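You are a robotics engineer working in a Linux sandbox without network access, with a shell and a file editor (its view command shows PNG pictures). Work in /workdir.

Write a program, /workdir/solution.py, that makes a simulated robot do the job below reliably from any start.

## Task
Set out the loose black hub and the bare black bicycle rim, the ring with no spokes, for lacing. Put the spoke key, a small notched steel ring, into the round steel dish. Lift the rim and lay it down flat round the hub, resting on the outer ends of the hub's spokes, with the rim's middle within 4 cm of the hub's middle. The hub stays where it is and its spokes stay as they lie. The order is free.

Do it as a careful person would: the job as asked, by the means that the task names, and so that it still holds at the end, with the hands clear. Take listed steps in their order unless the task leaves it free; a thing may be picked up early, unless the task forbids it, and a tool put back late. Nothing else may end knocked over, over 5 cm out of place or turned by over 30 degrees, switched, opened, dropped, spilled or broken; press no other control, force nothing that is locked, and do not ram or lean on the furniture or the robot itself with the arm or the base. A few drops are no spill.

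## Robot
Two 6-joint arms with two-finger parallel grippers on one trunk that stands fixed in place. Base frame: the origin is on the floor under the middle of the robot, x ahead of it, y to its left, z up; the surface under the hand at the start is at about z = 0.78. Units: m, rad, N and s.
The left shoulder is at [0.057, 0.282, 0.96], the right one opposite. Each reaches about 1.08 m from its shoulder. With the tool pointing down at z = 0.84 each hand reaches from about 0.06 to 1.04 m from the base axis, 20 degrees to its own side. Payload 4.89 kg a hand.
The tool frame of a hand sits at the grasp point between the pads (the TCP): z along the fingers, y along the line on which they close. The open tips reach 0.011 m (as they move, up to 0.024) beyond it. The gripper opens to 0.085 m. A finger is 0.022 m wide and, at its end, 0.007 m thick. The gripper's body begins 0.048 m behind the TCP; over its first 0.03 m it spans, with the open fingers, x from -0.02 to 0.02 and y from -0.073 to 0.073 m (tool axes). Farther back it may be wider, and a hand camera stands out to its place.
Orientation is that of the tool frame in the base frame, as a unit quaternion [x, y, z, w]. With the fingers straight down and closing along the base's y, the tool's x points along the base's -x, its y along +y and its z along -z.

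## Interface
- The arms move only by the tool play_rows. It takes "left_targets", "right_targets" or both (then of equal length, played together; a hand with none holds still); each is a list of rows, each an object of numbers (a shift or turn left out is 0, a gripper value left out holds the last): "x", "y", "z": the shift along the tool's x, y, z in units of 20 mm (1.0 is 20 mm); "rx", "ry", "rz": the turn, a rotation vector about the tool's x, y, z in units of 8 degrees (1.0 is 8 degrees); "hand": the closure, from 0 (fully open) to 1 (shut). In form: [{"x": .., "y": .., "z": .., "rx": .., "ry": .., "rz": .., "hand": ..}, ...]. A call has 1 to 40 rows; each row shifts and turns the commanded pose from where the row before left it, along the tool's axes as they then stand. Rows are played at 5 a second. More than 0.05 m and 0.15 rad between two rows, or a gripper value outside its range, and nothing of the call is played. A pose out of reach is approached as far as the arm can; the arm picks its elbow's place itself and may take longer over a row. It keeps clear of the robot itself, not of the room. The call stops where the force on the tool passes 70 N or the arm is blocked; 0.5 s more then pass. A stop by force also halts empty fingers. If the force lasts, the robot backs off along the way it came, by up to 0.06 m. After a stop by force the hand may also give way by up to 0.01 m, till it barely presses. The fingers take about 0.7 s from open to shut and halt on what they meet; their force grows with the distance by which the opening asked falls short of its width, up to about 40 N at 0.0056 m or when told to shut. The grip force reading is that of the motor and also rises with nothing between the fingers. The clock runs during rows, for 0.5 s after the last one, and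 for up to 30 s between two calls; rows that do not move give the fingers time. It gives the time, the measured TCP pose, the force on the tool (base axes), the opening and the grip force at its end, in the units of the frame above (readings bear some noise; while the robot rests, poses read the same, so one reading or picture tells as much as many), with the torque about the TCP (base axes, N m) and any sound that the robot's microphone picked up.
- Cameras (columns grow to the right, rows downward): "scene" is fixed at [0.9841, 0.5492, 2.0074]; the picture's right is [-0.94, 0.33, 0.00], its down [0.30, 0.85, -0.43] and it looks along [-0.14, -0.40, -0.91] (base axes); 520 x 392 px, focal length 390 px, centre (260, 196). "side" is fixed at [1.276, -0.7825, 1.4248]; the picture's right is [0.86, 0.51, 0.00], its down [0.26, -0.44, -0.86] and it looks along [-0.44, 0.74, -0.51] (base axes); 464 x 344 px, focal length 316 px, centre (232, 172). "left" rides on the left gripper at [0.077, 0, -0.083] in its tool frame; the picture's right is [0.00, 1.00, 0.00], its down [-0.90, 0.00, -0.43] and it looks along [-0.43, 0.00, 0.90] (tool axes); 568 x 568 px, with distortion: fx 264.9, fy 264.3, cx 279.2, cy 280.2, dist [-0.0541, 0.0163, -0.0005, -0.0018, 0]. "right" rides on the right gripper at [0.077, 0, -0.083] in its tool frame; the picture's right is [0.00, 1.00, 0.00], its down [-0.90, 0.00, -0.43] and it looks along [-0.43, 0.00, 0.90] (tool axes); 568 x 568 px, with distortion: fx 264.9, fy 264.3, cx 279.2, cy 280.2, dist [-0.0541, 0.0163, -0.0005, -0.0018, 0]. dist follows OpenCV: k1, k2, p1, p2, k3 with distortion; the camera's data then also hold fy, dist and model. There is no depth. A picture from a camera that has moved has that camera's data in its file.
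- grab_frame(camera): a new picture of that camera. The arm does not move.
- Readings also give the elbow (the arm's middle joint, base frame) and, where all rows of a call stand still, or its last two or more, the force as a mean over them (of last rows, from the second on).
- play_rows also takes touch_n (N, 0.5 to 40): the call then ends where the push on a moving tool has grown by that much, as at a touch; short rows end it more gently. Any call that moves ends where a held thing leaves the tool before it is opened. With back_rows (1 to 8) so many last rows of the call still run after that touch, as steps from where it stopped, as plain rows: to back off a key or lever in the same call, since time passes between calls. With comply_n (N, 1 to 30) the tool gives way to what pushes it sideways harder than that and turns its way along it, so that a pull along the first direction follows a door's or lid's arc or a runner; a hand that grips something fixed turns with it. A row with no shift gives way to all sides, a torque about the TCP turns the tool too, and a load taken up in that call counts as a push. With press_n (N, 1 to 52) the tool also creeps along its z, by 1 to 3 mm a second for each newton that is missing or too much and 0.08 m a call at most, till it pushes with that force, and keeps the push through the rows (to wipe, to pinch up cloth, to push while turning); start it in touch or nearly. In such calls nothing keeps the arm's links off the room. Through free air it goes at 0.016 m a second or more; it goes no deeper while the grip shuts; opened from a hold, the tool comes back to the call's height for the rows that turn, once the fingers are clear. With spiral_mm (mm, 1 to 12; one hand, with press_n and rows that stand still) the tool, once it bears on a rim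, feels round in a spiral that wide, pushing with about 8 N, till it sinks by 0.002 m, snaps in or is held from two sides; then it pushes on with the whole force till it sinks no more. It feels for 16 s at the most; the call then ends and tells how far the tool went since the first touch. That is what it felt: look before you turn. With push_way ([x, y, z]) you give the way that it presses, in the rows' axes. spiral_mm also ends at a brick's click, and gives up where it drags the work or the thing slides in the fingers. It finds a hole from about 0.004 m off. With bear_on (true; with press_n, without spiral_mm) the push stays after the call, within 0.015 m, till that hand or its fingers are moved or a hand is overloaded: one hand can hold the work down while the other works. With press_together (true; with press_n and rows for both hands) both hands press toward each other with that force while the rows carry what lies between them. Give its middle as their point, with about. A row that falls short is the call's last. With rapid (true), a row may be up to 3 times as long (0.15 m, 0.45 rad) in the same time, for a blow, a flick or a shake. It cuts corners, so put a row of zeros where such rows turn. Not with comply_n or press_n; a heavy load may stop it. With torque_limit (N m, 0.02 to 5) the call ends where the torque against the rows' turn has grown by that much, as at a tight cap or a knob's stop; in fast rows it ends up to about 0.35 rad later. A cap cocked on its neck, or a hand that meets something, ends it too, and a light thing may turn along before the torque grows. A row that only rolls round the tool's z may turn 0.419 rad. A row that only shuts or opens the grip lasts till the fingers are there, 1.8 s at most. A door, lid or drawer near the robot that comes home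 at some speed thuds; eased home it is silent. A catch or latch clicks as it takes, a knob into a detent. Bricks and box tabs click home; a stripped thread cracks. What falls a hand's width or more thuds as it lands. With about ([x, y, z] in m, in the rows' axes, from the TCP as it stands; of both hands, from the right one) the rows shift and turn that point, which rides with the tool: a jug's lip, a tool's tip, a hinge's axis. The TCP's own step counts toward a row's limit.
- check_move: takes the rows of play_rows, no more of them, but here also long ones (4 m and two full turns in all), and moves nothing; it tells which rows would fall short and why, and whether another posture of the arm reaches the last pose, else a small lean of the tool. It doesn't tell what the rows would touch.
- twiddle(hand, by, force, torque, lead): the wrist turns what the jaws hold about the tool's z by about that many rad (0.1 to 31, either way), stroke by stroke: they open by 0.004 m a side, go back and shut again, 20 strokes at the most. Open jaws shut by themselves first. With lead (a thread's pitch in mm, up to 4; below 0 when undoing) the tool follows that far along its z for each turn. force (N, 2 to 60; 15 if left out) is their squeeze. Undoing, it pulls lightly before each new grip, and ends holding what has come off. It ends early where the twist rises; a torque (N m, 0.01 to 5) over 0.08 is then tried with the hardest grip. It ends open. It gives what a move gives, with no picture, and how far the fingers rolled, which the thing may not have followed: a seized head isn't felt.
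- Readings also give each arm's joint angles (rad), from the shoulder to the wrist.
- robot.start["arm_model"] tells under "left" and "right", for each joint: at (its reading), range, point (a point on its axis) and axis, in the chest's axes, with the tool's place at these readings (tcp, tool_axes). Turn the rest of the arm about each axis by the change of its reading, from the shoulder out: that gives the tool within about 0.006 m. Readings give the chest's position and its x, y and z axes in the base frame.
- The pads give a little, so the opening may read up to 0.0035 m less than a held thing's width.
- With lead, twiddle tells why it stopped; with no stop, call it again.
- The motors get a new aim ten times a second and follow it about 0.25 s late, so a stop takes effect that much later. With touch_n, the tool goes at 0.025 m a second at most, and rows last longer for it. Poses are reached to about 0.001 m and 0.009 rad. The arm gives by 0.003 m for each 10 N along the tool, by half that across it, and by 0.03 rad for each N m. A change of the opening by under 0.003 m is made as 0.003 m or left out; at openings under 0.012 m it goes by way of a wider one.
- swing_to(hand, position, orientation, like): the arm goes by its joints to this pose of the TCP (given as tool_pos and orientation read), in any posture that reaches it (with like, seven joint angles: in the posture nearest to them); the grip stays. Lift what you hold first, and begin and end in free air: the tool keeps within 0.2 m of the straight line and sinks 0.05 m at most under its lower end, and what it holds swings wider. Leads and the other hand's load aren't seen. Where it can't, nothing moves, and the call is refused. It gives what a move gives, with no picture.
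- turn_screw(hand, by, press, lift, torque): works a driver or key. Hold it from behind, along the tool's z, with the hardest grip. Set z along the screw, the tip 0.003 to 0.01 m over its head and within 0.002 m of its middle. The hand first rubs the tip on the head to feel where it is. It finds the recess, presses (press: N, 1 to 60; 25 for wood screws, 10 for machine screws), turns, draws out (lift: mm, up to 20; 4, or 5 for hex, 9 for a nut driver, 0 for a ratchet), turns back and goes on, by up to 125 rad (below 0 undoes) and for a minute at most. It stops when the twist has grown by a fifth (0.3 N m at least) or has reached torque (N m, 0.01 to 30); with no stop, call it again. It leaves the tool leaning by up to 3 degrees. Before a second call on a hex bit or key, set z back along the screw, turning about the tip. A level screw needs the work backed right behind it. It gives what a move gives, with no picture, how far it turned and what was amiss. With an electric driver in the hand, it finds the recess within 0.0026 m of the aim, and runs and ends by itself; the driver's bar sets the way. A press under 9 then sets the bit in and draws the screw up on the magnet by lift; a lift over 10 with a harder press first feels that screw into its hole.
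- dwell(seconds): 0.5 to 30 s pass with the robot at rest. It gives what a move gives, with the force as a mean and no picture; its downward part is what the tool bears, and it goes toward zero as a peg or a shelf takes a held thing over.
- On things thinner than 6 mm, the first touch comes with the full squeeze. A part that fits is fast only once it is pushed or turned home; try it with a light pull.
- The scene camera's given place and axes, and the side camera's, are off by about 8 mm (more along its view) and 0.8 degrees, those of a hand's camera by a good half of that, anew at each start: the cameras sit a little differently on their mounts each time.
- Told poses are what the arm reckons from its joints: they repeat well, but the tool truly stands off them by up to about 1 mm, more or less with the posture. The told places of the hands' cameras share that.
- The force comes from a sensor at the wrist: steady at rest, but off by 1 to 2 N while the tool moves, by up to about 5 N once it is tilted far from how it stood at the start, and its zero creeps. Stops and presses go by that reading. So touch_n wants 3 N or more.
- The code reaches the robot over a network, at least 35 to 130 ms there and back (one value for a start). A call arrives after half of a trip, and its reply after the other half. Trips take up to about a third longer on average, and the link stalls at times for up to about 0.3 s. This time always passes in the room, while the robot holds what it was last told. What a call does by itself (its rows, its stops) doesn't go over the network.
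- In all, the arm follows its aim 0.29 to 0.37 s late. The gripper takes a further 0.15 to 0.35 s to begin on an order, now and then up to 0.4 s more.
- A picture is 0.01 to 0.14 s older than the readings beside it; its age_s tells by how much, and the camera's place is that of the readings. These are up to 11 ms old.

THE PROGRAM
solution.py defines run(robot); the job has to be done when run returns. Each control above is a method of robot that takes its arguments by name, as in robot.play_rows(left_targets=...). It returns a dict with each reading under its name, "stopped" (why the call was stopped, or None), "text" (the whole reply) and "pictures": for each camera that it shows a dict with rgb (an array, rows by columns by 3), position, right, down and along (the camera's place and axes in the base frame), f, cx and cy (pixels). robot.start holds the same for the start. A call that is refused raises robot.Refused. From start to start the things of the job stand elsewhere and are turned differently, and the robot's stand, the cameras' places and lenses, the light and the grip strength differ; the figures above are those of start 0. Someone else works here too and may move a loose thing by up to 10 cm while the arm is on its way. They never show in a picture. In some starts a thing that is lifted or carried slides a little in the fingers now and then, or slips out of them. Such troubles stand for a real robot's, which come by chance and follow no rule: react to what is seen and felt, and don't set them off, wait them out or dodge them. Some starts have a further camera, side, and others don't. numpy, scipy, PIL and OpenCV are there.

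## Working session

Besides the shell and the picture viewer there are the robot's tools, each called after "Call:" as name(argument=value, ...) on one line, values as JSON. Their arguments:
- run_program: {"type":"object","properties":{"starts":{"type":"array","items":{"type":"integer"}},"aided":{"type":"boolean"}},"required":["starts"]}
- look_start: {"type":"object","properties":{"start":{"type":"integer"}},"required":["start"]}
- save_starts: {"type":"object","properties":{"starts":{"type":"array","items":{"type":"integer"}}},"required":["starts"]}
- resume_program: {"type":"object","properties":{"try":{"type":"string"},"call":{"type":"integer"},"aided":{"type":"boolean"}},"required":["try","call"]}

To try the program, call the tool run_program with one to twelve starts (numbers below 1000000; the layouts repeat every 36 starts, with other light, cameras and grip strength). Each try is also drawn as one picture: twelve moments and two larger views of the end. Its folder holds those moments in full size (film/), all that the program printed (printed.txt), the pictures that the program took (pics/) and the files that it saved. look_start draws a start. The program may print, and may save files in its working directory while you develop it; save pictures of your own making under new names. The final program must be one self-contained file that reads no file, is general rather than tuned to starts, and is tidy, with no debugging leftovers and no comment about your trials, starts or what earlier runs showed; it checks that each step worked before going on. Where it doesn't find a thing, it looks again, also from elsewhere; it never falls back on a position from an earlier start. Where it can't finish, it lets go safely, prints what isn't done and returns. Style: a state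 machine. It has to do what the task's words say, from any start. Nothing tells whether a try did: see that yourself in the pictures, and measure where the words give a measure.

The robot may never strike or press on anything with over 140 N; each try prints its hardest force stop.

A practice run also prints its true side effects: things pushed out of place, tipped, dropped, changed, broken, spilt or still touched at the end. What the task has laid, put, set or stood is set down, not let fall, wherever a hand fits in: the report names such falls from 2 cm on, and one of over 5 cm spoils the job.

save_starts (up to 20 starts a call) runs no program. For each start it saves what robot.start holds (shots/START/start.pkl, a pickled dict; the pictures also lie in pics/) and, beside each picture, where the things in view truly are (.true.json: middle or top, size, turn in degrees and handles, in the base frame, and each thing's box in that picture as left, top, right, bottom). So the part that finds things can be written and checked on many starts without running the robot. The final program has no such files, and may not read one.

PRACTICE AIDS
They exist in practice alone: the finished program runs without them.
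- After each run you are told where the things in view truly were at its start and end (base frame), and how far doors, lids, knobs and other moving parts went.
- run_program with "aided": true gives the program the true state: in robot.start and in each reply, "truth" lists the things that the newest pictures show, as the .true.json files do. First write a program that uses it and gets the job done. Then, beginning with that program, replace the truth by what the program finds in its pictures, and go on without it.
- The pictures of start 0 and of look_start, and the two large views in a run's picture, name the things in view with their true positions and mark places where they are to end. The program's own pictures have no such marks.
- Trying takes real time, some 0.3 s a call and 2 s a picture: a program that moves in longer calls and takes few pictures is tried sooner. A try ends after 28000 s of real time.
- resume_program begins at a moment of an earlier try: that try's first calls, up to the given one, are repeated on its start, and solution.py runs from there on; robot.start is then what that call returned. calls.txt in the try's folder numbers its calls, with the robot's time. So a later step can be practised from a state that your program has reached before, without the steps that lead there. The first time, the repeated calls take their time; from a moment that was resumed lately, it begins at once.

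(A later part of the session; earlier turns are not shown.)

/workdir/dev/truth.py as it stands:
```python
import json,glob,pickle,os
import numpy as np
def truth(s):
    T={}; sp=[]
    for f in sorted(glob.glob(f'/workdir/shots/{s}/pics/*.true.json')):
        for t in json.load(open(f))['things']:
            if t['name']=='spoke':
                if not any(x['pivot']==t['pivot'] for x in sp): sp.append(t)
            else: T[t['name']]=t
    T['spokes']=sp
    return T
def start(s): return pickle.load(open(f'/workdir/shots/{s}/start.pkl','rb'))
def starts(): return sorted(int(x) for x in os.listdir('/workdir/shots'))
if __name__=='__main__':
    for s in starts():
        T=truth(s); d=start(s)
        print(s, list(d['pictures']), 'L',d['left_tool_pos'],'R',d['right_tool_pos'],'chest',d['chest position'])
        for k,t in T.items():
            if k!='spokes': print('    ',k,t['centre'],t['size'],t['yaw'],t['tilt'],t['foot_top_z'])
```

```bash
cd /workdir; cat > dev/mont.py <<'E'
import sys,cv2,numpy as np
sys.path.insert(0,'/workdir/dev')
from truth import *
def mont(ims,cols,out):
    h=max(i.shape[0] for i in ims); w=max(i.shape[1] for i in ims)
    rows=(len(ims)+cols-1)//cols
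    M=np.zeros((rows*h,cols*w,3),np.uint8)
    for k,i in enumerate(ims):
        M[k//cols*h:k//cols*h+i.shape[0],k%cols*w:k%cols*w+i.shape[1]]=i
    cv2.imwrite(out,M[...,::-1])
if __name__=='__main__':
    cam=sys.argv[1]; ss=[int(x) for x in sys.argv[3:]]
    ims=[]
    for s in ss:
        im=start(s)['pictures'][cam]['rgb'].copy()
        cv2.putText(im,str(s),(5,20),0,0.7,(255,0,0),2); ims.append(im)
    mont(ims,int(sys.argv[2]),'/tmp/m_%s.png'%cam)
E
python3 dev/mont.py scene 3 0 1 2 5 9 11 12 14 15; python3 dev/mont.py left 3 0 1 2 5 12 14; python3 dev/mont.py side 3 0 1 2 5 9 11 12 14 15;  python3 dev/mont.py right 3 0 1 15 19 12 14
```

```text
(no output)
```

View /tmp/m_scene.png

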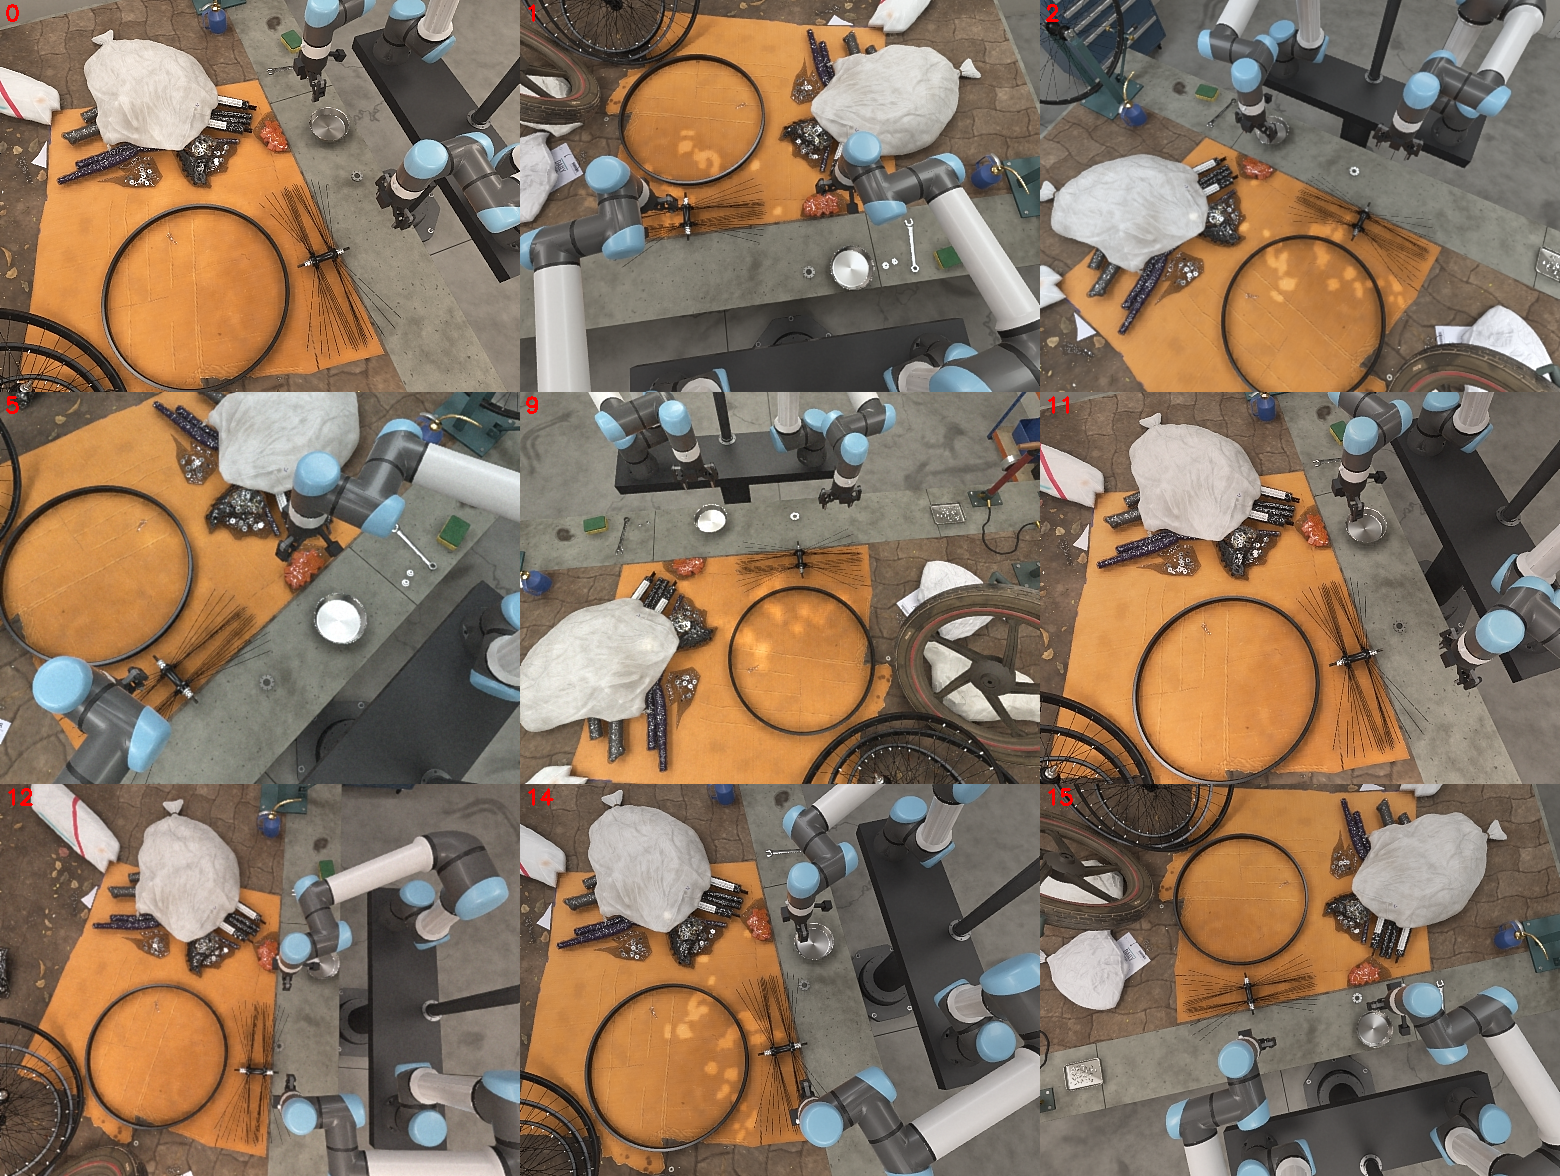

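View /tmp/m_left.png

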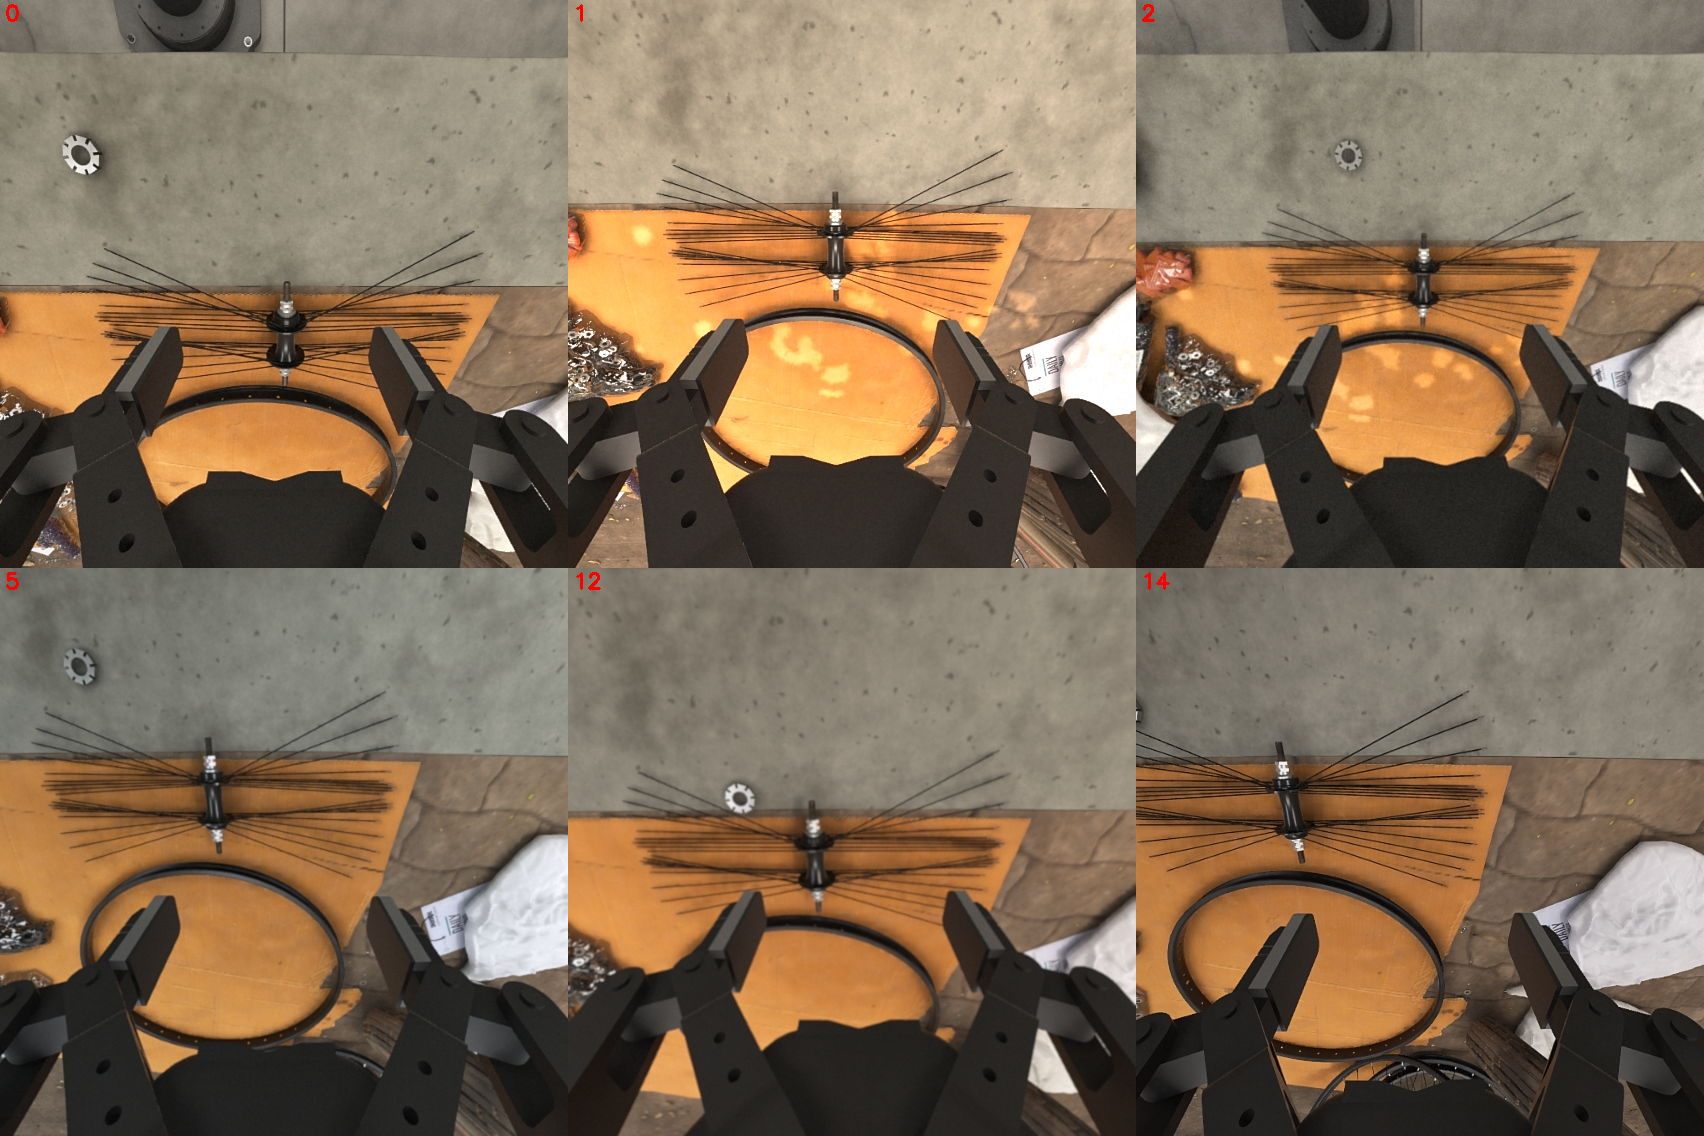

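View /tmp/m_right.png

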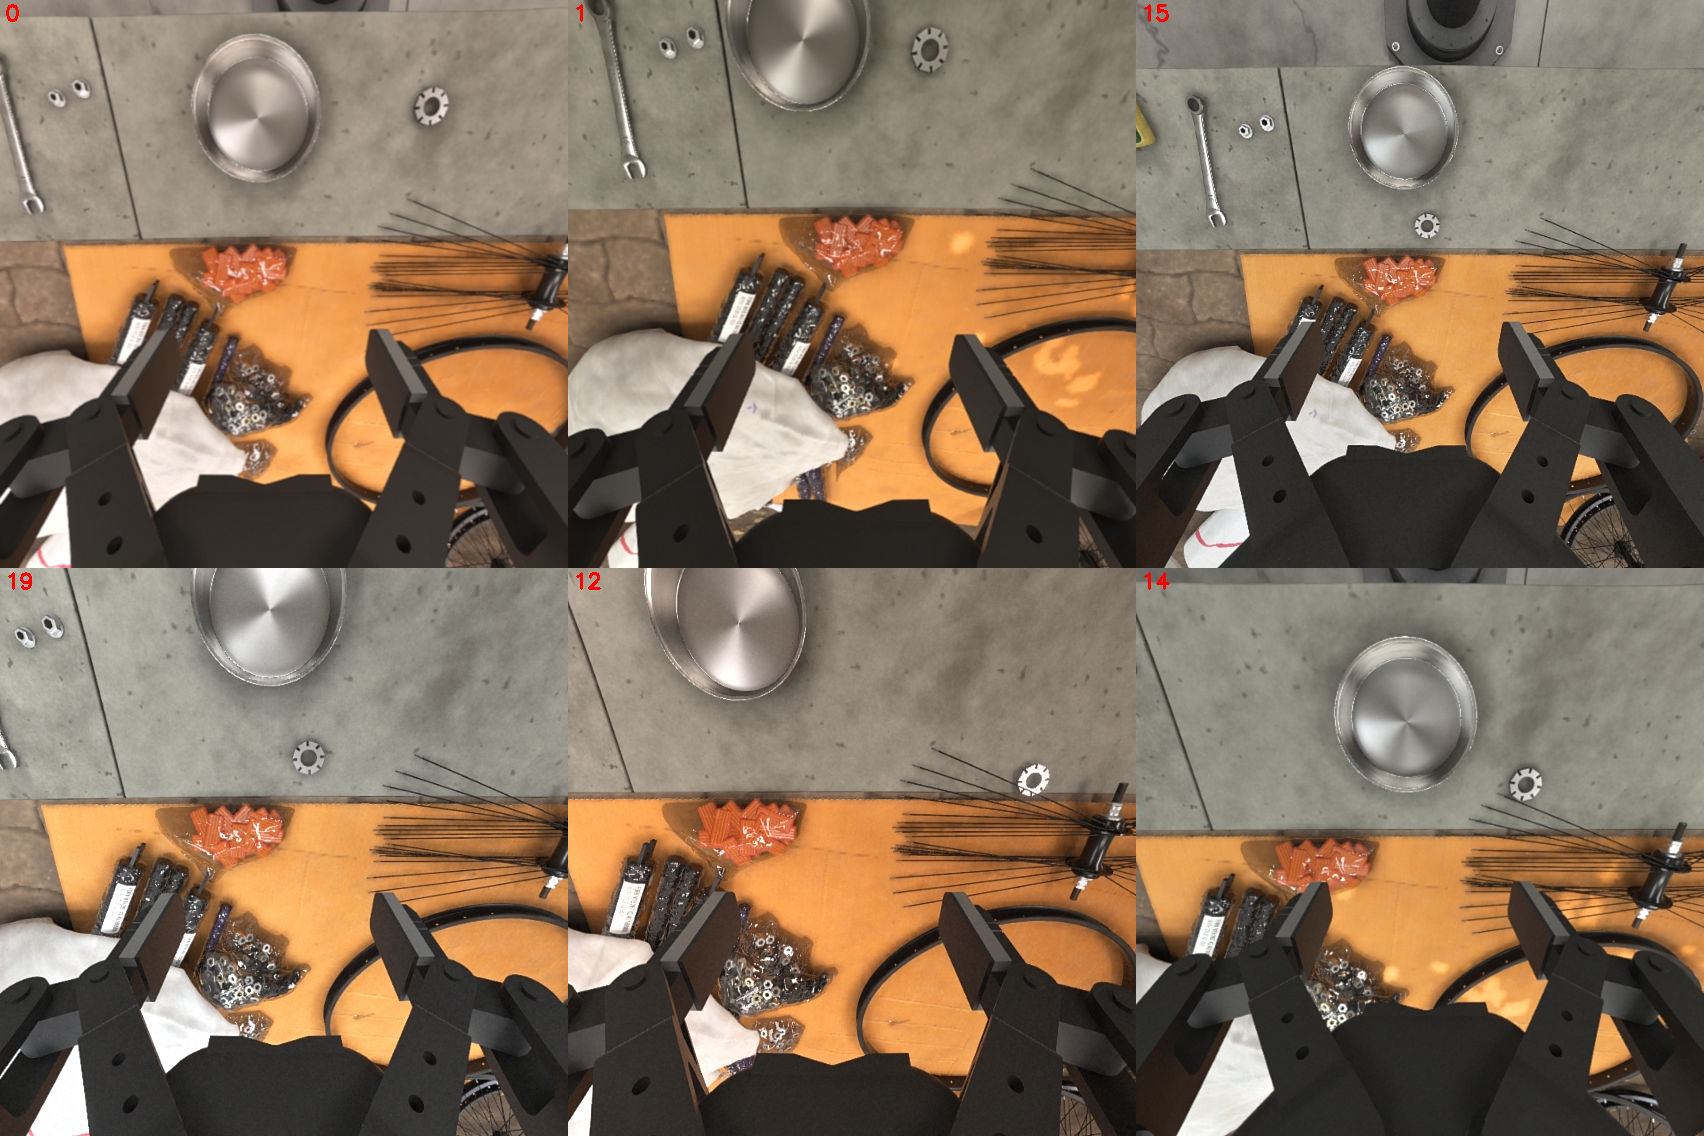

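```bash
cd /workdir; cat > dev/base.py <<'E'
import numpy as np, cv2, pickle
from scipy.spatial.transform import Rotation as Rot
np.set_printoptions(precision=4, suppress=True, linewidth=160)
def down(yaw):
    return Rot.from_euler('z', yaw).as_matrix() @ np.diag([-1., 1., -1.])
def clos(w): return float(np.clip(1 - w / 0.085, 0, 1))
class B:
    def __init__(s, robot):
        s.r = robot; s.last = robot.start
    def pose(s, h):
        return np.array(s.last[h + '_tool_pos']), Rot.from_quat(s.last[h + '_orientation']).as_matrix()
    def rows(s, p0, R0, p1, R1, n, hand=None):
        rv = Rot.from_matrix(R0.T @ R1).as_rotvec() / n
        out = []; R = R0.copy()
        for i in range(n):
            d = R.T @ (p1 - p0) / n / 0.02; a = np.degrees(rv) / 8
            row = dict(x=d[0], y=d[1], z=d[2], rx=a[0], ry=a[1], rz=a[2])
            if hand is not None: row['hand'] = hand
            out.append({k: float(v) for k, v in row.items()}); R = R @ Rot.from_rotvec(rv).as_matrix()
        return out
    def go(s, h, p, R=None, step=0.04, hand=None, **kw):
        p0, R0 = s.pose(h); p = np.array(p, float); R = R0 if R is None else R
        n = int(max(1, np.ceil(np.linalg.norm(p - p0) / step), np.ceil(Rot.from_matrix(R0.T @ R).magnitude() / 0.13)))
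        s.last = s.r.play_rows(**{h + '_targets': s.rows(p0, R0, p, R, min(n, 40), hand)}, **kw)
        return s.last
    def grip(s, h, c):
        s.last = s.r.play_rows(**{h + '_targets': [{'hand': c}, {}, {}]}); return s.last
    def show(s, h, tag=''):
        l = s.last; p, R = s.pose(h)
        print(tag, 't', l['time_s'], 'p', p, 'z-axis', R[:, 2], 'F', l[h + '_ft_force'], 'T', l[h + '_torque'], 'open', l[h + '_opening'], 'gf', l[h + '_grasp_force'], 'stop', l['stopped'])
def thing(rep, name):
    for t in rep.get('truth', []):
        if t['name'] == name: return t
E
cat dev/base.py > solution.py; cat >> solution.py <<'E'
def run(robot):
    b = B(robot); h = 'left'
    print(type(robot.start['truth']))
    rim = np.array(thing(robot.start, 'bicycle rim')['centre'])
    b.go(h, [0.43, 0.3, 0.83], down(0)); b.show(h, 'above'); print(b.last['text']); print(b.last.keys(), list(b.last['pictures']))
    for c in [0, 0.2, 0.35, 0.5, 0.75, 1.0]:
        b.grip(h, c); b.show(h, 'grip %.2f' % c)
        b.go(h, [0.43, 0.3, 0.78], down(0), step=0.002, touch_n=3); b.show(h, 'touch')
        b.go(h, [0.43, 0.3, 0.815], down(0)); b.show(h, 'up')
    b.go(h, [0.43, 0.3, 0.95], down(0), hand=0.4)
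    g = rim + [-0.277, 0, 0]
    b.go(h, [g[0], g[1], 0.95], down(np.pi / 2)); b.show(h, 'over')
    robot.grab_frame(camera='left')
    b.go(h, [g[0], g[1], 0.85], down(np.pi / 2))
    robot.grab_frame(camera='left')
    b.go(h, [g[0], g[1], 0.810], down(np.pi / 2), step=0.005, touch_n=5); b.show(h, 'down')
    robot.grab_frame(camera='left')
    b.grip(h, 1.0); b.show(h, 'shut')
    robot.grab_frame(camera='left')
    for i in range(8):
        b.last = robot.play_rows(left_targets=[{'z': -0.25}] * (2 if i < 4 else 4) + [{}] * 3); b.show(h, 'lift')
        f = robot.grab_frame(camera='scene'); print(thing(f, 'bicycle rim'))
    robot.grab_frame(camera='left'); robot.grab_frame(camera='side')
    b.last = robot.dwell(seconds=10); b.show(h, 'dwell')
    f = robot.grab_frame(camera='scene'); print(thing(f, 'bicycle rim')); print(f.keys())
E
```

```text
(no output)
```

Call:
run_program(starts=[0], aided=true)

```text
start 0: the program ran to its end; ended at 73 s after 48 calls; force stops 0; side effects: rim is still touched; rim doesn't lie flat; picture: runs/003_start0/film.png
truly, at the start (base frame, m): spoke key middle [0.447, 0.053, 0.784], turned 73.0 degrees; steel parts dish middle [0.46, -0.168, 0.801], turned 55.0 degrees; bicycle rim middle [1.096, 0.246, 0.799], turned -87.0 degrees; spoked rear hub middle [0.687, 0.29, 0.812], turned -90.0 degrees; spoke middle [0.609, 0.167, 0.808], turned to -102.4 degrees (shut -132.0, open 132.0); spoke middle [0.619, 0.149, 0.805], turned to -60.9 degrees (shut -132.0, open 132.0); spoke middle [0.596, 0.422, 0.805], turned to 61.4 degrees (shut -132.0, open 132.0); spoke middle [0.629, 0.137, 0.798], turned to -17.8 degrees (shut -132.0, open 132.0); spoke middle [0.672, 0.151, 0.809], turned to -80.5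 degrees (shut -132.0, open 132.0); spoke middle [0.611, 0.437, 0.798], turned to 17.8 degrees (shut -132.0, open 132.0); spoke middle [0.64, 0.138, 0.791], turned to 25.7 degrees (shut -132.0, open 132.0); spoke middle [0.668, 0.138, 0.804], turned to -38.4 degrees (shut -132.0, open 132.0); spoke middle [0.652, 0.148, 0.788], turned to 68.6 degrees (shut -132.0, open 132.0); spoke middle [0.672, 0.429, 0.809], turned to 80.2 degrees (shut -132.0, open 132.0); spoke middle [0.664, 0.134, 0.796], turned to 4.9 degrees (shut -132.0, open 132.0); spoke middle [0.661, 0.142, 0.79], turned to 47.8 degrees (shut -132.0, open 132.0)
truly, at the end (base frame, m): spoke key middle [0.447, 0.053, 0.784], turned 73.0 degrees; steel parts dish middle [0.46, -0.168, 0.801], turned 55.0 degrees; bicycle rim middle [1.092, 0.232, 0.859], turned -89.0 degrees; spoked rear hub middle [0.687, 0.29, 0.812], turned -90.0 degrees; spoke middle [0.765, 0.155, 0.808], turned to -70.7 degrees (shut -132.0, open 132.0); spoke middle [0.751, 0.14, 0.802], turned to -27.8 degrees (shut -132.0, open 132.0); spoke middle [0.703, 0.155, 0.809], turned to -90.7 degrees (shut -132.0, open 132.0); spoke middle [0.737, 0.136, 0.795], turned to 15.7 degrees (shut -132.0, open 132.0); spoke middle [0.706, 0.141, 0.806], turned to -49.1 degrees (shut -132.0, open 132.0); spoke middle [0.721, 0.145, 0.789], turned to 58.3 degrees (shut -132.0, open 132.0); spoke middle [0.714, 0.152, 0.787], turned to 78.9 degrees (shut -132.0, open 132.0); spoke middle [0.708, 0.134, 0.798], turned to -5.9 degrees (shut -132.0, open 132.0); spoke middle [0.711, 0.139, 0.791], turned to 37.2 degrees (shut -132.0, open 132.0); spoke middle [0.781, 0.41, 0.809], turned to 91.8 degrees (shut -132.0, open 132.0); spoke middle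 [0.672, 0.151, 0.809], turned to -80.5 degrees (shut -132.0, open 132.0); spoke middle [0.668, 0.138, 0.804], turned to -38.4 degrees (shut -132.0, open 132.0)
truly, parts that move: spoke turns from -132 (shut) to 132 (open) degrees: -102.4 at the start, -102.4 to -102.4 on the way, -102.4 at the end; spoke turns from -132 (shut) to 132 (open) degrees: -60.9 at the start, -60.9 to -60.9 on the way, -60.9 at the end; spoke turns from -132 (shut) to 132 (open) degrees: 61.4 at the start, 61.4 to 61.4 on the way, 61.4 at the end; spoke turns from -132 (shut) to 132 (open) degrees: -17.8 at the start, -17.8 to -17.8 on the way, -17.8 at the end; spoke turns from -132 (shut) to 132 (open) degrees: -80.5 at the start, -80.5 to -80.5 on the way, -80.5 at the end; spoke turns from -132 (shut) to 132 (open) degrees: 17.8 at the start, 17.8 to 17.8 on the way, 17.8 at the end; spoke turns from -132 (shut) to 132 (open) degrees: 25.7 at the start, 25.7 to 25.7 on the way, 25.7 at the end; spoke turns from -132 (shut) to 132 (open) degrees: -38.4 at the start, -38.4 to -38.4 on the way, -38.4 at the end
0.3, 0.02] open 0.0141 gf 39.6 stop None
{'name': 'bicycle rim', 'centre': [1.099, 0.245, 0.803], 'size': [0.574, 0.574, 0.03], 'yaw': -87.0, 'tilt': 1, 'foot_top_z': [0.784, 0.823]}
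lift t 49.9 p [0.8182 0.2462 0.8305] z-axis [ 0.0057 -0.     -1.    ] F [-0.9, 0.6, -6.3] T [0.09, 0.96, 0.3] open 0.0141 gf 40.0 stop None
{'name': 'bicycle rim', 'centre': [1.099, 0.245, 0.809], 'size': [0.574, 0.574, 0.03], 'yaw': -87.0, 'tilt': 2, 'foot_top_z': [0.783, 0.835]}
lift t 51.7 p [0.8183 0.2462 0.84  ] z-axis [ 0.0042  0.0014 -1.    ] F [0.0, 0.7, -5.8] T [0.11, 1.1, 0.38] open 0.0141 gf 40.3 stop None
{'name': 'bicycle rim', 'centre': [1.098, 0.244, 0.814], 'size': [0.574, 0.574, 0.03], 'yaw': -87.0, 'tilt': 3, 'foot_top_z': [0.782, 0.845]}
lift t 53.4 p [0.8187 0.2463 0.8507] z-axis [ 0.0056 -0.0029 -1.    ] F [0.9, 0.6, -6.1] T [0.15, 1.09, 0.22] open 0.0137 gf 39.9 stop None
{'name': 'bicycle rim', 'centre': [1.098, 0.236, 0.819], 'size': [0.574, 0.574, 0.03], 'yaw': -89.0, 'tilt': 4, 'foot_top_z': [0.781, 0.857]}
lift t 55.6 p [0.8182 0.2468 0.8703] z-axis [ 0.0028 -0.0057 -1.    ] F [-0.5, 0.2, -5.8] T [0.19, 1.01, 0.29] open 0.0144 gf 39.7 stop None
{'name': 'bicycle rim', 'centre': [1.097, 0.235, 0.829], 'size': [0.574, 0.574, 0.03], 'yaw': -89.0, 'tilt': 6, 'foot_top_z': [0.779, 0.878]}
lift t 57.8 p [0.818  0.2461 0.8906] z-axis [ 0.0056 -0.0057 -1.    ] F [-0.7, 0.4, -5.8] T [0.07, 1.04, 0.06] open 0.0152 gf 40.3 stop None
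{'name': 'bicycle rim', 'centre': [1.095, 0.233, 0.839], 'size': [0.574, 0.574, 0.03], 'yaw': -89.0, 'tilt': 8, 'foot_top_z': [0.779, 0.9]}
lift t 60.0 p [0.8184 0.246  0.911 ] z-axis [ 0.0056 -0.0057 -1.    ] F [-0.2, 0.1, -6.3] T [0.14, 1.14, 0.08] open 0.016 gf 40.3 stop None
{'name': 'bicycle rim', 'centre': [1.094, 0.233, 0.849], 'size': [0.574, 0.574, 0.03], 'yaw': -89.0, 'tilt': 10, 'foot_top_z': [0.778, 0.92]}
lift t 62.2 p [0.8178 0.246  0.9302] z-axis [ 0.0056 -0.0029 -1.    ] F [0.5, 0.3, -6.8] T [0.14, 1.16, 0.07] open 0.0163 gf 40.3 stop None
{'name': 'bicycle rim', 'centre': [1.092, 0.232, 0.859], 'size': [0.574, 0.574, 0.03], 'yaw': -89.0, 'tilt': 12, 'foot_top_z': [0.778, 0.94]}
dwell t 73.1 p [0.8178 0.246  0.9304] z-axis [ 0.0056 -0.0029 -1.    ] F [0.3, 0.1, -6.5] T [0.18, 1.09, 0.11] open 0.0163 gf 39.6 stop None
{'name': 'bicycle rim', 'centre': [1.092, 0.232, 0.859], 'size': [0.574, 0.574, 0.03], 'yaw': -89.0, 'tilt': 12, 'foot_top_z': [0.778, 0.94]}
dict_keys(['stopped', 'text', 'taken', 'truth', 'pictures'])
```

```bash
cd /workdir; ls runs/003_start0 runs/003_start0/pics | head -60; cut -c1-220 runs/003_start0/printed.txt | head -60
```

```text
runs/003_start0:
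calls.txt
film
film.png
pics
printed.txt
solution.py

runs/003_start0/pics:
000_left.json
000_left.png
000_right.json
000_right.png
000_scene.json
000_scene.png
000_side.json
000_side.png
028_left.json
028_left.png
030_left.json
030_left.png
032_left.json
032_left.png
035_left.json
035_left.png
037_scene.json
037_scene.png
039_scene.json
039_scene.png
041_scene.json
041_scene.png
043_scene.json
043_scene.png
045_scene.json
045_scene.png
047_scene.json
047_scene.png
049_scene.json
049_scene.png
051_scene.json
051_scene.png
052_left.json
052_left.png
053_side.json
053_side.png
056_scene.json
056_scene.png
<class 'list'>
above t 1.9 p [0.4297 0.3005 0.8307] z-axis [ 0.  0. -1.] F [0.8, -0.4, 0.1] T [0.03, 0.11, -0.01] open 0.0851 gf 0.0 stop None
time_s: 1.9
left_tool_pos: [0.4297, 0.3005, 0.8307]
left_orientation: [0.0, 1.0, 0.0, 0.0]
left_ft_force: [0.8, -0.4, 0.1]
left_torque: [0.03, 0.11, -0.01]
left_opening: 0.0851
left_grasp_force: 0.0
left_joint angles: [-0.04, 0.063, 0.0, 2.426, 2.489, 1.571, -0.04]
left_elbow: [0.087, 0.4138, 1.384]
right_tool_pos: [0.5834, -0.1452, 1.0936]
right_orientation: [-0.002, 1.0, -0.001, 0.0]
right_ft_force: [0.0, 0.2, -0.1]
right_torque: [-0.06, 0.0, 0.02]
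right_opening: 0.0851
right_grasp_force: 0.1
right_joint angles: [0.255, 0.204, 0.0, 1.471, 1.674, 1.573, 0.251]
right_elbow: [0.1409, -0.3911, 1.376]
left joints allow a turn about the tool's z of: [2.967, -2.967]
chest position: [0.0, 0.0002, 0.9602]
chest axes: [[1.0, 0.0, 0.0], [0.0, 1.0, 0.0], [0.0, 0.0, 1.0]]
dict_keys(['stopped', 'text', 'time_s', 'left_tool_pos', 'left_orientation', 'left_ft_force', 'left_torque', 'left_opening', 'left_grasp_force', 'left_joint angles', 'left_elbow', 'right_tool_pos', 'right_orientation', '
grip 0.00 t 3.2 p [0.4299 0.3003 0.8306] z-axis [ 0.  0. -1.] F [0.5, -0.6, -0.3] T [0.08, 0.07, 0.01] open 0.0851 gf 0.1 stop None
touch t 8.3 p [0.4298 0.3004 0.7908] z-axis [ 0.  0. -1.] F [1.1, 0.0, 1.0] T [-0.03, 0.13, 0.01] open 0.0851 gf 0.4 stop stopped in row 23 (left hand): the force on the tool changed by as much as was asked; the commande
up t 9.2 p [0.4292 0.3003 0.8147] z-axis [ 0.  0. -1.] F [0.2, -0.1, 0.4] T [0.02, 0.05, -0.02] open 0.0851 gf 0.1 stop None
grip 0.20 t 10.9 p [0.4301 0.3001 0.8155] z-axis [ 0.  0. -1.] F [0.6, 0.4, -0.1] T [-0.08, 0.08, 0.0] open 0.0684 gf 0.1 stop None
touch t 13.8 p [0.4306 0.2999 0.7969] z-axis [ 0.  0. -1.] F [0.6, -0.5, 0.8] T [0.02, 0.12, 0.01] open 0.0684 gf 0.0 stop stopped in row 11 (left hand): the force on the tool changed by as much as was asked; the command
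up t 14.7 p [0.429  0.3004 0.8146] z-axis [ 0.  0. -1.] F [0.2, -0.6, 0.2] T [0.09, 0.05, 0.02] open 0.0684 gf 0.0 stop None
grip 0.35 t 16.4 p [0.4288 0.3003 0.8147] z-axis [ 0.  0. -1.] F [-0.1, -0.6, 0.3] T [0.08, -0.01, 0.0] open 0.0553 gf 0.1 stop None
touch t 19.0 p [0.4302 0.2998 0.7999] z-axis [ 0.  0. -1.] F [0.4, 0.0, 0.2] T [-0.01, 0.04, 0.0] open 0.0553 gf 0.0 stop stopped in row 10 (left hand): the force on the tool changed by as much as was asked; the commande
up t 19.9 p [0.4299 0.2998 0.8148] z-axis [ 0.  0. -1.] F [1.0, -0.1, -0.5] T [-0.01, 0.14, -0.01] open 0.0553 gf 0.0 stop None
grip 0.50 t 21.6 p [0.4299 0.2998 0.8149] z-axis [ 0.  0. -1.] F [1.1, -0.1, -0.6] T [-0.01, 0.16, -0.01] open 0.0424 gf 0.0 stop None
touch t 23.9 p [0.43   0.2999 0.8023] z-axis [ 0.  0. -1.] F [0.6, 0.4, 0.0] T [-0.06, 0.09, 0.03] open 0.0424 gf 0.0 stop stopped in row 9 (left hand): the force on the tool changed by as much as was asked; the commande
up t 24.8 p [0.43   0.2999 0.8149] z-axis [ 0.  0. -1.] F [0.3, -0.3, -0.5] T [0.02, 0.07, -0.02] open 0.0424 gf 0.1 stop None
grip 0.75 t 26.5 p [0.4299 0.2999 0.8149] z-axis [ 0.  0. -1.] F [0.0, -0.4, -0.4] T [0.04, 0.02, -0.01] open 0.0213 gf 0.0 stop None
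touch t 28.8 p [0.4302 0.2999 0.8039] z-axis [ 0.  0. -1.] F [0.6, 0.1, 0.5] T [-0.03, 0.09, 0.02] open 0.0213 gf 0.1 stop stopped in row 8 (left hand): the force on the tool changed by as much as was asked; the commande
up t 29.6 p [0.4298 0.3    0.8148] z-axis [ 0.  0. -1.] F [0.5, -0.4, -0.3] T [0.06, 0.09, 0.0] open 0.0213 gf 0.1 stop None
grip 1.00 t 31.4 p [0.4298 0.2999 0.8149] z-axis [ 0.  0. -1.] F [0.4, -0.3, -0.5] T [0.05, 0.08, 0.0] open 0.0 gf 29.0 stop None
touch t 33.7 p [0.4303 0.3005 0.804 ] z-axis [ 0.  0. -1.] F [0.5, -0.6, 0.1] T [0.05, 0.06, 0.01] open 0.0 gf 28.6 stop stopped in row 9 (left hand): the force on the tool changed by as much as was asked; the commanded 
up t 34.6 p [0.4297 0.2996 0.8146] z-axis [ 0.  0. -1.] F [0.6, 0.2, -0.2] T [-0.06, 0.1, 0.0] open 0.0 gf 28.9 stop None
over t 39.4 p [0.8199 0.2456 0.9486] z-axis [-0.0085 -0.0028 -1.    ] F [0.3, 0.0, -0.5] T [-0.02, 0.04, 0.01] open 0.0507 gf 0.1 stop None
down t 43.2 p [0.8188 0.2463 0.8103] z-axis [ 0.0042  0.0014 -1.    ] F [0.6, 0.0, 0.6] T [-0.01, 0.08, 0.02] open 0.0507 gf 0.1 stop None
shut t 45.4 p [0.8186 0.2463 0.8104] z-axis [ 0.0071  0.0014 -1.    ] F [-1.4, -0.4, 0.2] T [0.08, -0.11, 0.14] open 0.0141 gf 40.1 stop None
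lift t 47.3 p [0.8188 0.2458 0.8192] z-axis [-0.0028  0.     -1.    ] F [-0.9, 0.4, -4.5] T [0.03, 0.3, 0.02] open 0.0141 gf 39.6 stop None
{'name': 'bicycle rim', 'centre': [1.099, 0.245, 0.803], 'size': [0.574, 0.574, 0.03], 'yaw': -87.0, 'tilt': 1, 'foot_top_z': [0.784, 0.823]}
lift t 49.9 p [0.8182 0.2462 0.8305] z-axis [ 0.0057 -0.     -1.    ] F [-0.9, 0.6, -6.3] T [0.09, 0.96, 0.3] open 0.0141 gf 40.0 stop None
{'name': 'bicycle rim', 'centre': [1.099, 0.245, 0.809], 'size': [0.574, 0.574, 0.03], 'yaw': -87.0, 'tilt': 2, 'foot_top_z': [0.783, 0.835]}
lift t 51.7 p [0.8183 0.2462 0.84  ] z-axis [ 0.0042  0.0014 -1.    ] F [0.0, 0.7, -5.8] T [0.11, 1.1, 0.38] open 0.0141 gf 40.3 stop None
{'name': 'bicycle rim', 'centre': [1.098, 0.244, 0.814], 'size': [0.574, 0.574, 0.03], 'yaw': -87.0, 'tilt': 3, 'foot_top_z': [0.782, 0.845]}
lift t 53.4 p [0.8187 0.2463 0.8507] z-axis [ 0.0056 -0.0029 -1.    ] F [0.9, 0.6, -6.1] T [0.15, 1.09, 0.22] open 0.0137 gf 39.9 stop None
{'name': 'bicycle rim', 'centre': [1.098, 0.236, 0.819], 'size': [0.574, 0.574, 0.03], 'yaw': -89.0, 'tilt': 4, 'foot_top_z': [0.781, 0.857]}
lift t 55.6 p [0.8182 0.2468 0.8703] z-axis [ 0.0028 -0.0057 -1.    ] F [-0.5, 0.2, -5.8] T [0.19, 1.01, 0.29] open 0.0144 gf 39.7 stop None
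{'name': 'bicycle rim', 'centre': [1.097, 0.235, 0.829], 'size': [0.574, 0.574, 0.03], 'yaw': -89.0, 'tilt': 6, 'foot_top_z': [0.779, 0.878]}
lift t 57.8 p [0.818  0.2461 0.8906] z-axis [ 0.0056 -0.0057 -1.    ] F [-0.7, 0.4, -5.8] T [0.07, 1.04, 0.06] open 0.0152 gf 40.3 stop None
{'name': 'bicycle rim', 'centre': [1.095, 0.233, 0.839], 'size': [0.574, 0.574, 0.03], 'yaw': -89.0, 'tilt': 8, 'foot_top_z': [0.779, 0.9]}
lift t 60.0 p [0.8184 0.246  0.911 ] z-axis [ 0.0056 -0.0057 -1.    ] F [-0.2, 0.1, -6.3] T [0.14, 1.14, 0.08] open 0.016 gf 40.3 stop None
{'name': 'bicycle rim', 'centre': [1.094, 0.233, 0.849], 'size': [0.574, 0.574, 0.03], 'yaw': -89.0, 'tilt': 10, 'foot_top_z': [0.778, 0.92]}
lift t 62.2 p [0.8178 0.246  0.9302] z-axis [ 0.0056 -0.0029 -1.    ] F [0.5, 0.3, -6.8] T [0.14, 1.16, 0.07] open 0.0163 gf 40.3 stop None
{'name': 'bicycle rim', 'centre': [1.092, 0.232, 0.859], 'size': [0.574, 0.574, 0.03], 'yaw': -89.0, 'tilt': 12, 'foot_top_z': [0.778, 0.94]}
```

View /workdir/runs/003_start0/film.png

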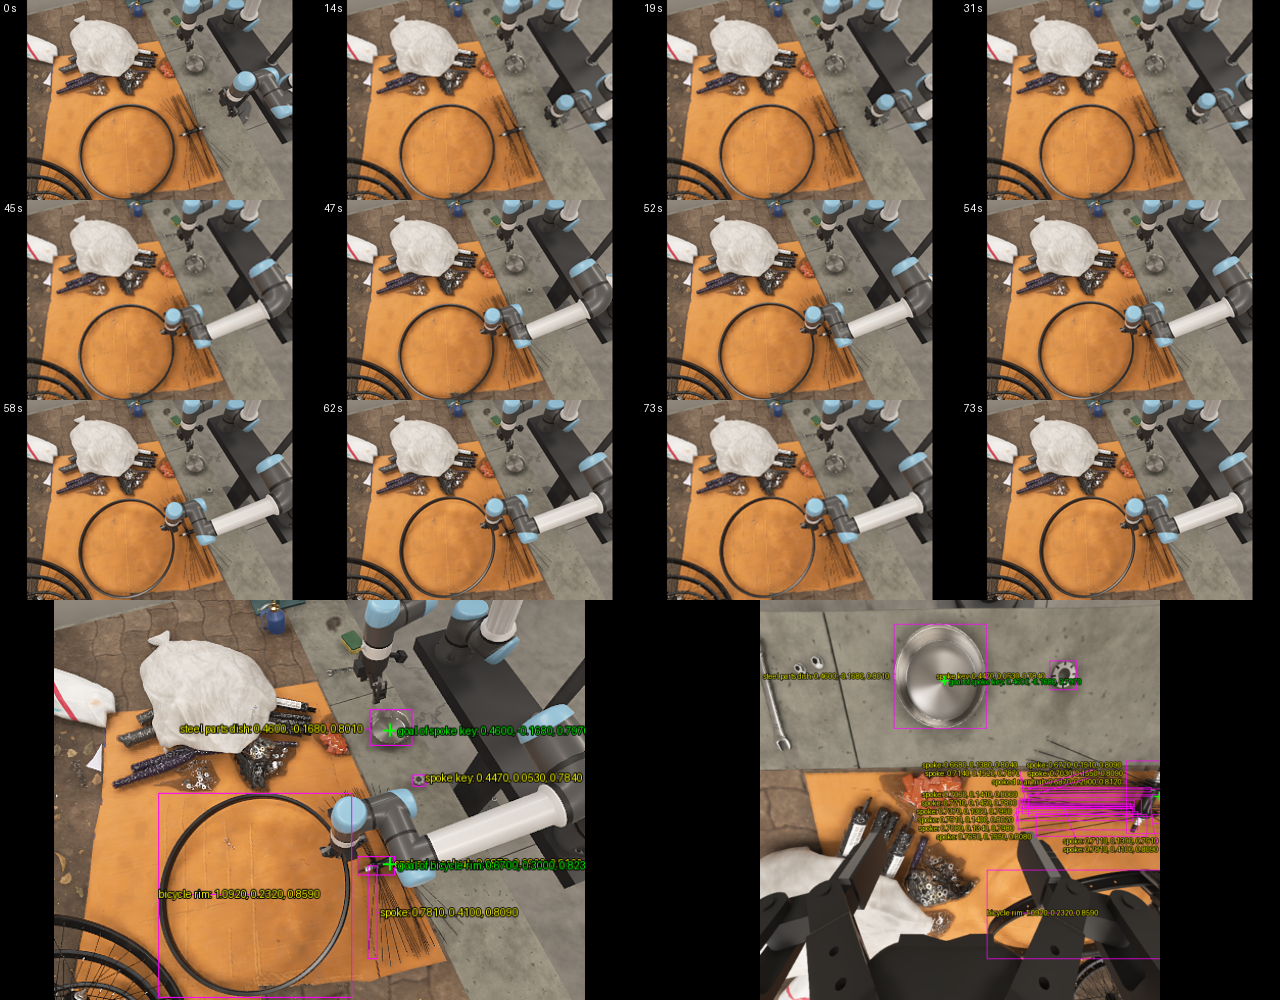

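```bash
cd /workdir; cat > dev/m2.py <<'E'
import sys,cv2,numpy as np
sys.path.insert(0,'/workdir/dev')
from mont import mont
cols=int(sys.argv[1]); sc=float(sys.argv[2])
ims=[]
for f in sys.argv[3:]:
    im=cv2.imread(f)[...,::-1].copy()
    if sc!=1: im=cv2.resize(im,None,fx=sc,fy=sc,interpolation=cv2.INTER_AREA if sc<1 else cv2.INTER_CUBIC)
    cv2.putText(im,f.split('/')[-1][:-4],(5,15),0,0.5,(255,0,0),1); ims.append(im)
mont(ims,cols,'/tmp/m.png')
E
cd runs/003_start0/pics; python3 /workdir/dev/m2.py 2 1 028_left.png 030_left.png 035_left.png 052_left.png; cat ../calls.txt | head -8; grep -m1 "stopped in row" ../printed.txt; grep -m1 dict_keys ../printed.txt
```

```text
1 1.9 s play_rows
2 3.2 s play_rows
3 8.3 s play_rows
4 9.2 s play_rows
5 10.9 s play_rows
6 13.8 s play_rows
7 14.7 s play_rows
8 16.4 s play_rows
touch t 8.3 p [0.4298 0.3004 0.7908] z-axis [ 0.  0. -1.] F [1.1, 0.0, 1.0] T [-0.03, 0.13, 0.01] open 0.0851 gf 0.4 stop stopped in row 23 (left hand): the force on the tool changed by as much as was asked; the commanded pose now lies on the row's line, as far along as the tool got
dict_keys(['stopped', 'text', 'time_s', 'left_tool_pos', 'left_orientation', 'left_ft_force', 'left_torque', 'left_opening', 'left_grasp_force', 'left_joint angles', 'left_elbow', 'right_tool_pos', 'right_orientation', 'right_ft_force', 'right_torque', 'right_opening', 'right_grasp_force', 'right_joint angles', 'right_elbow', "left joints allow a turn about the tool's z of", 'chest position', 'chest axes', 'truth', 'pictures']) []
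```

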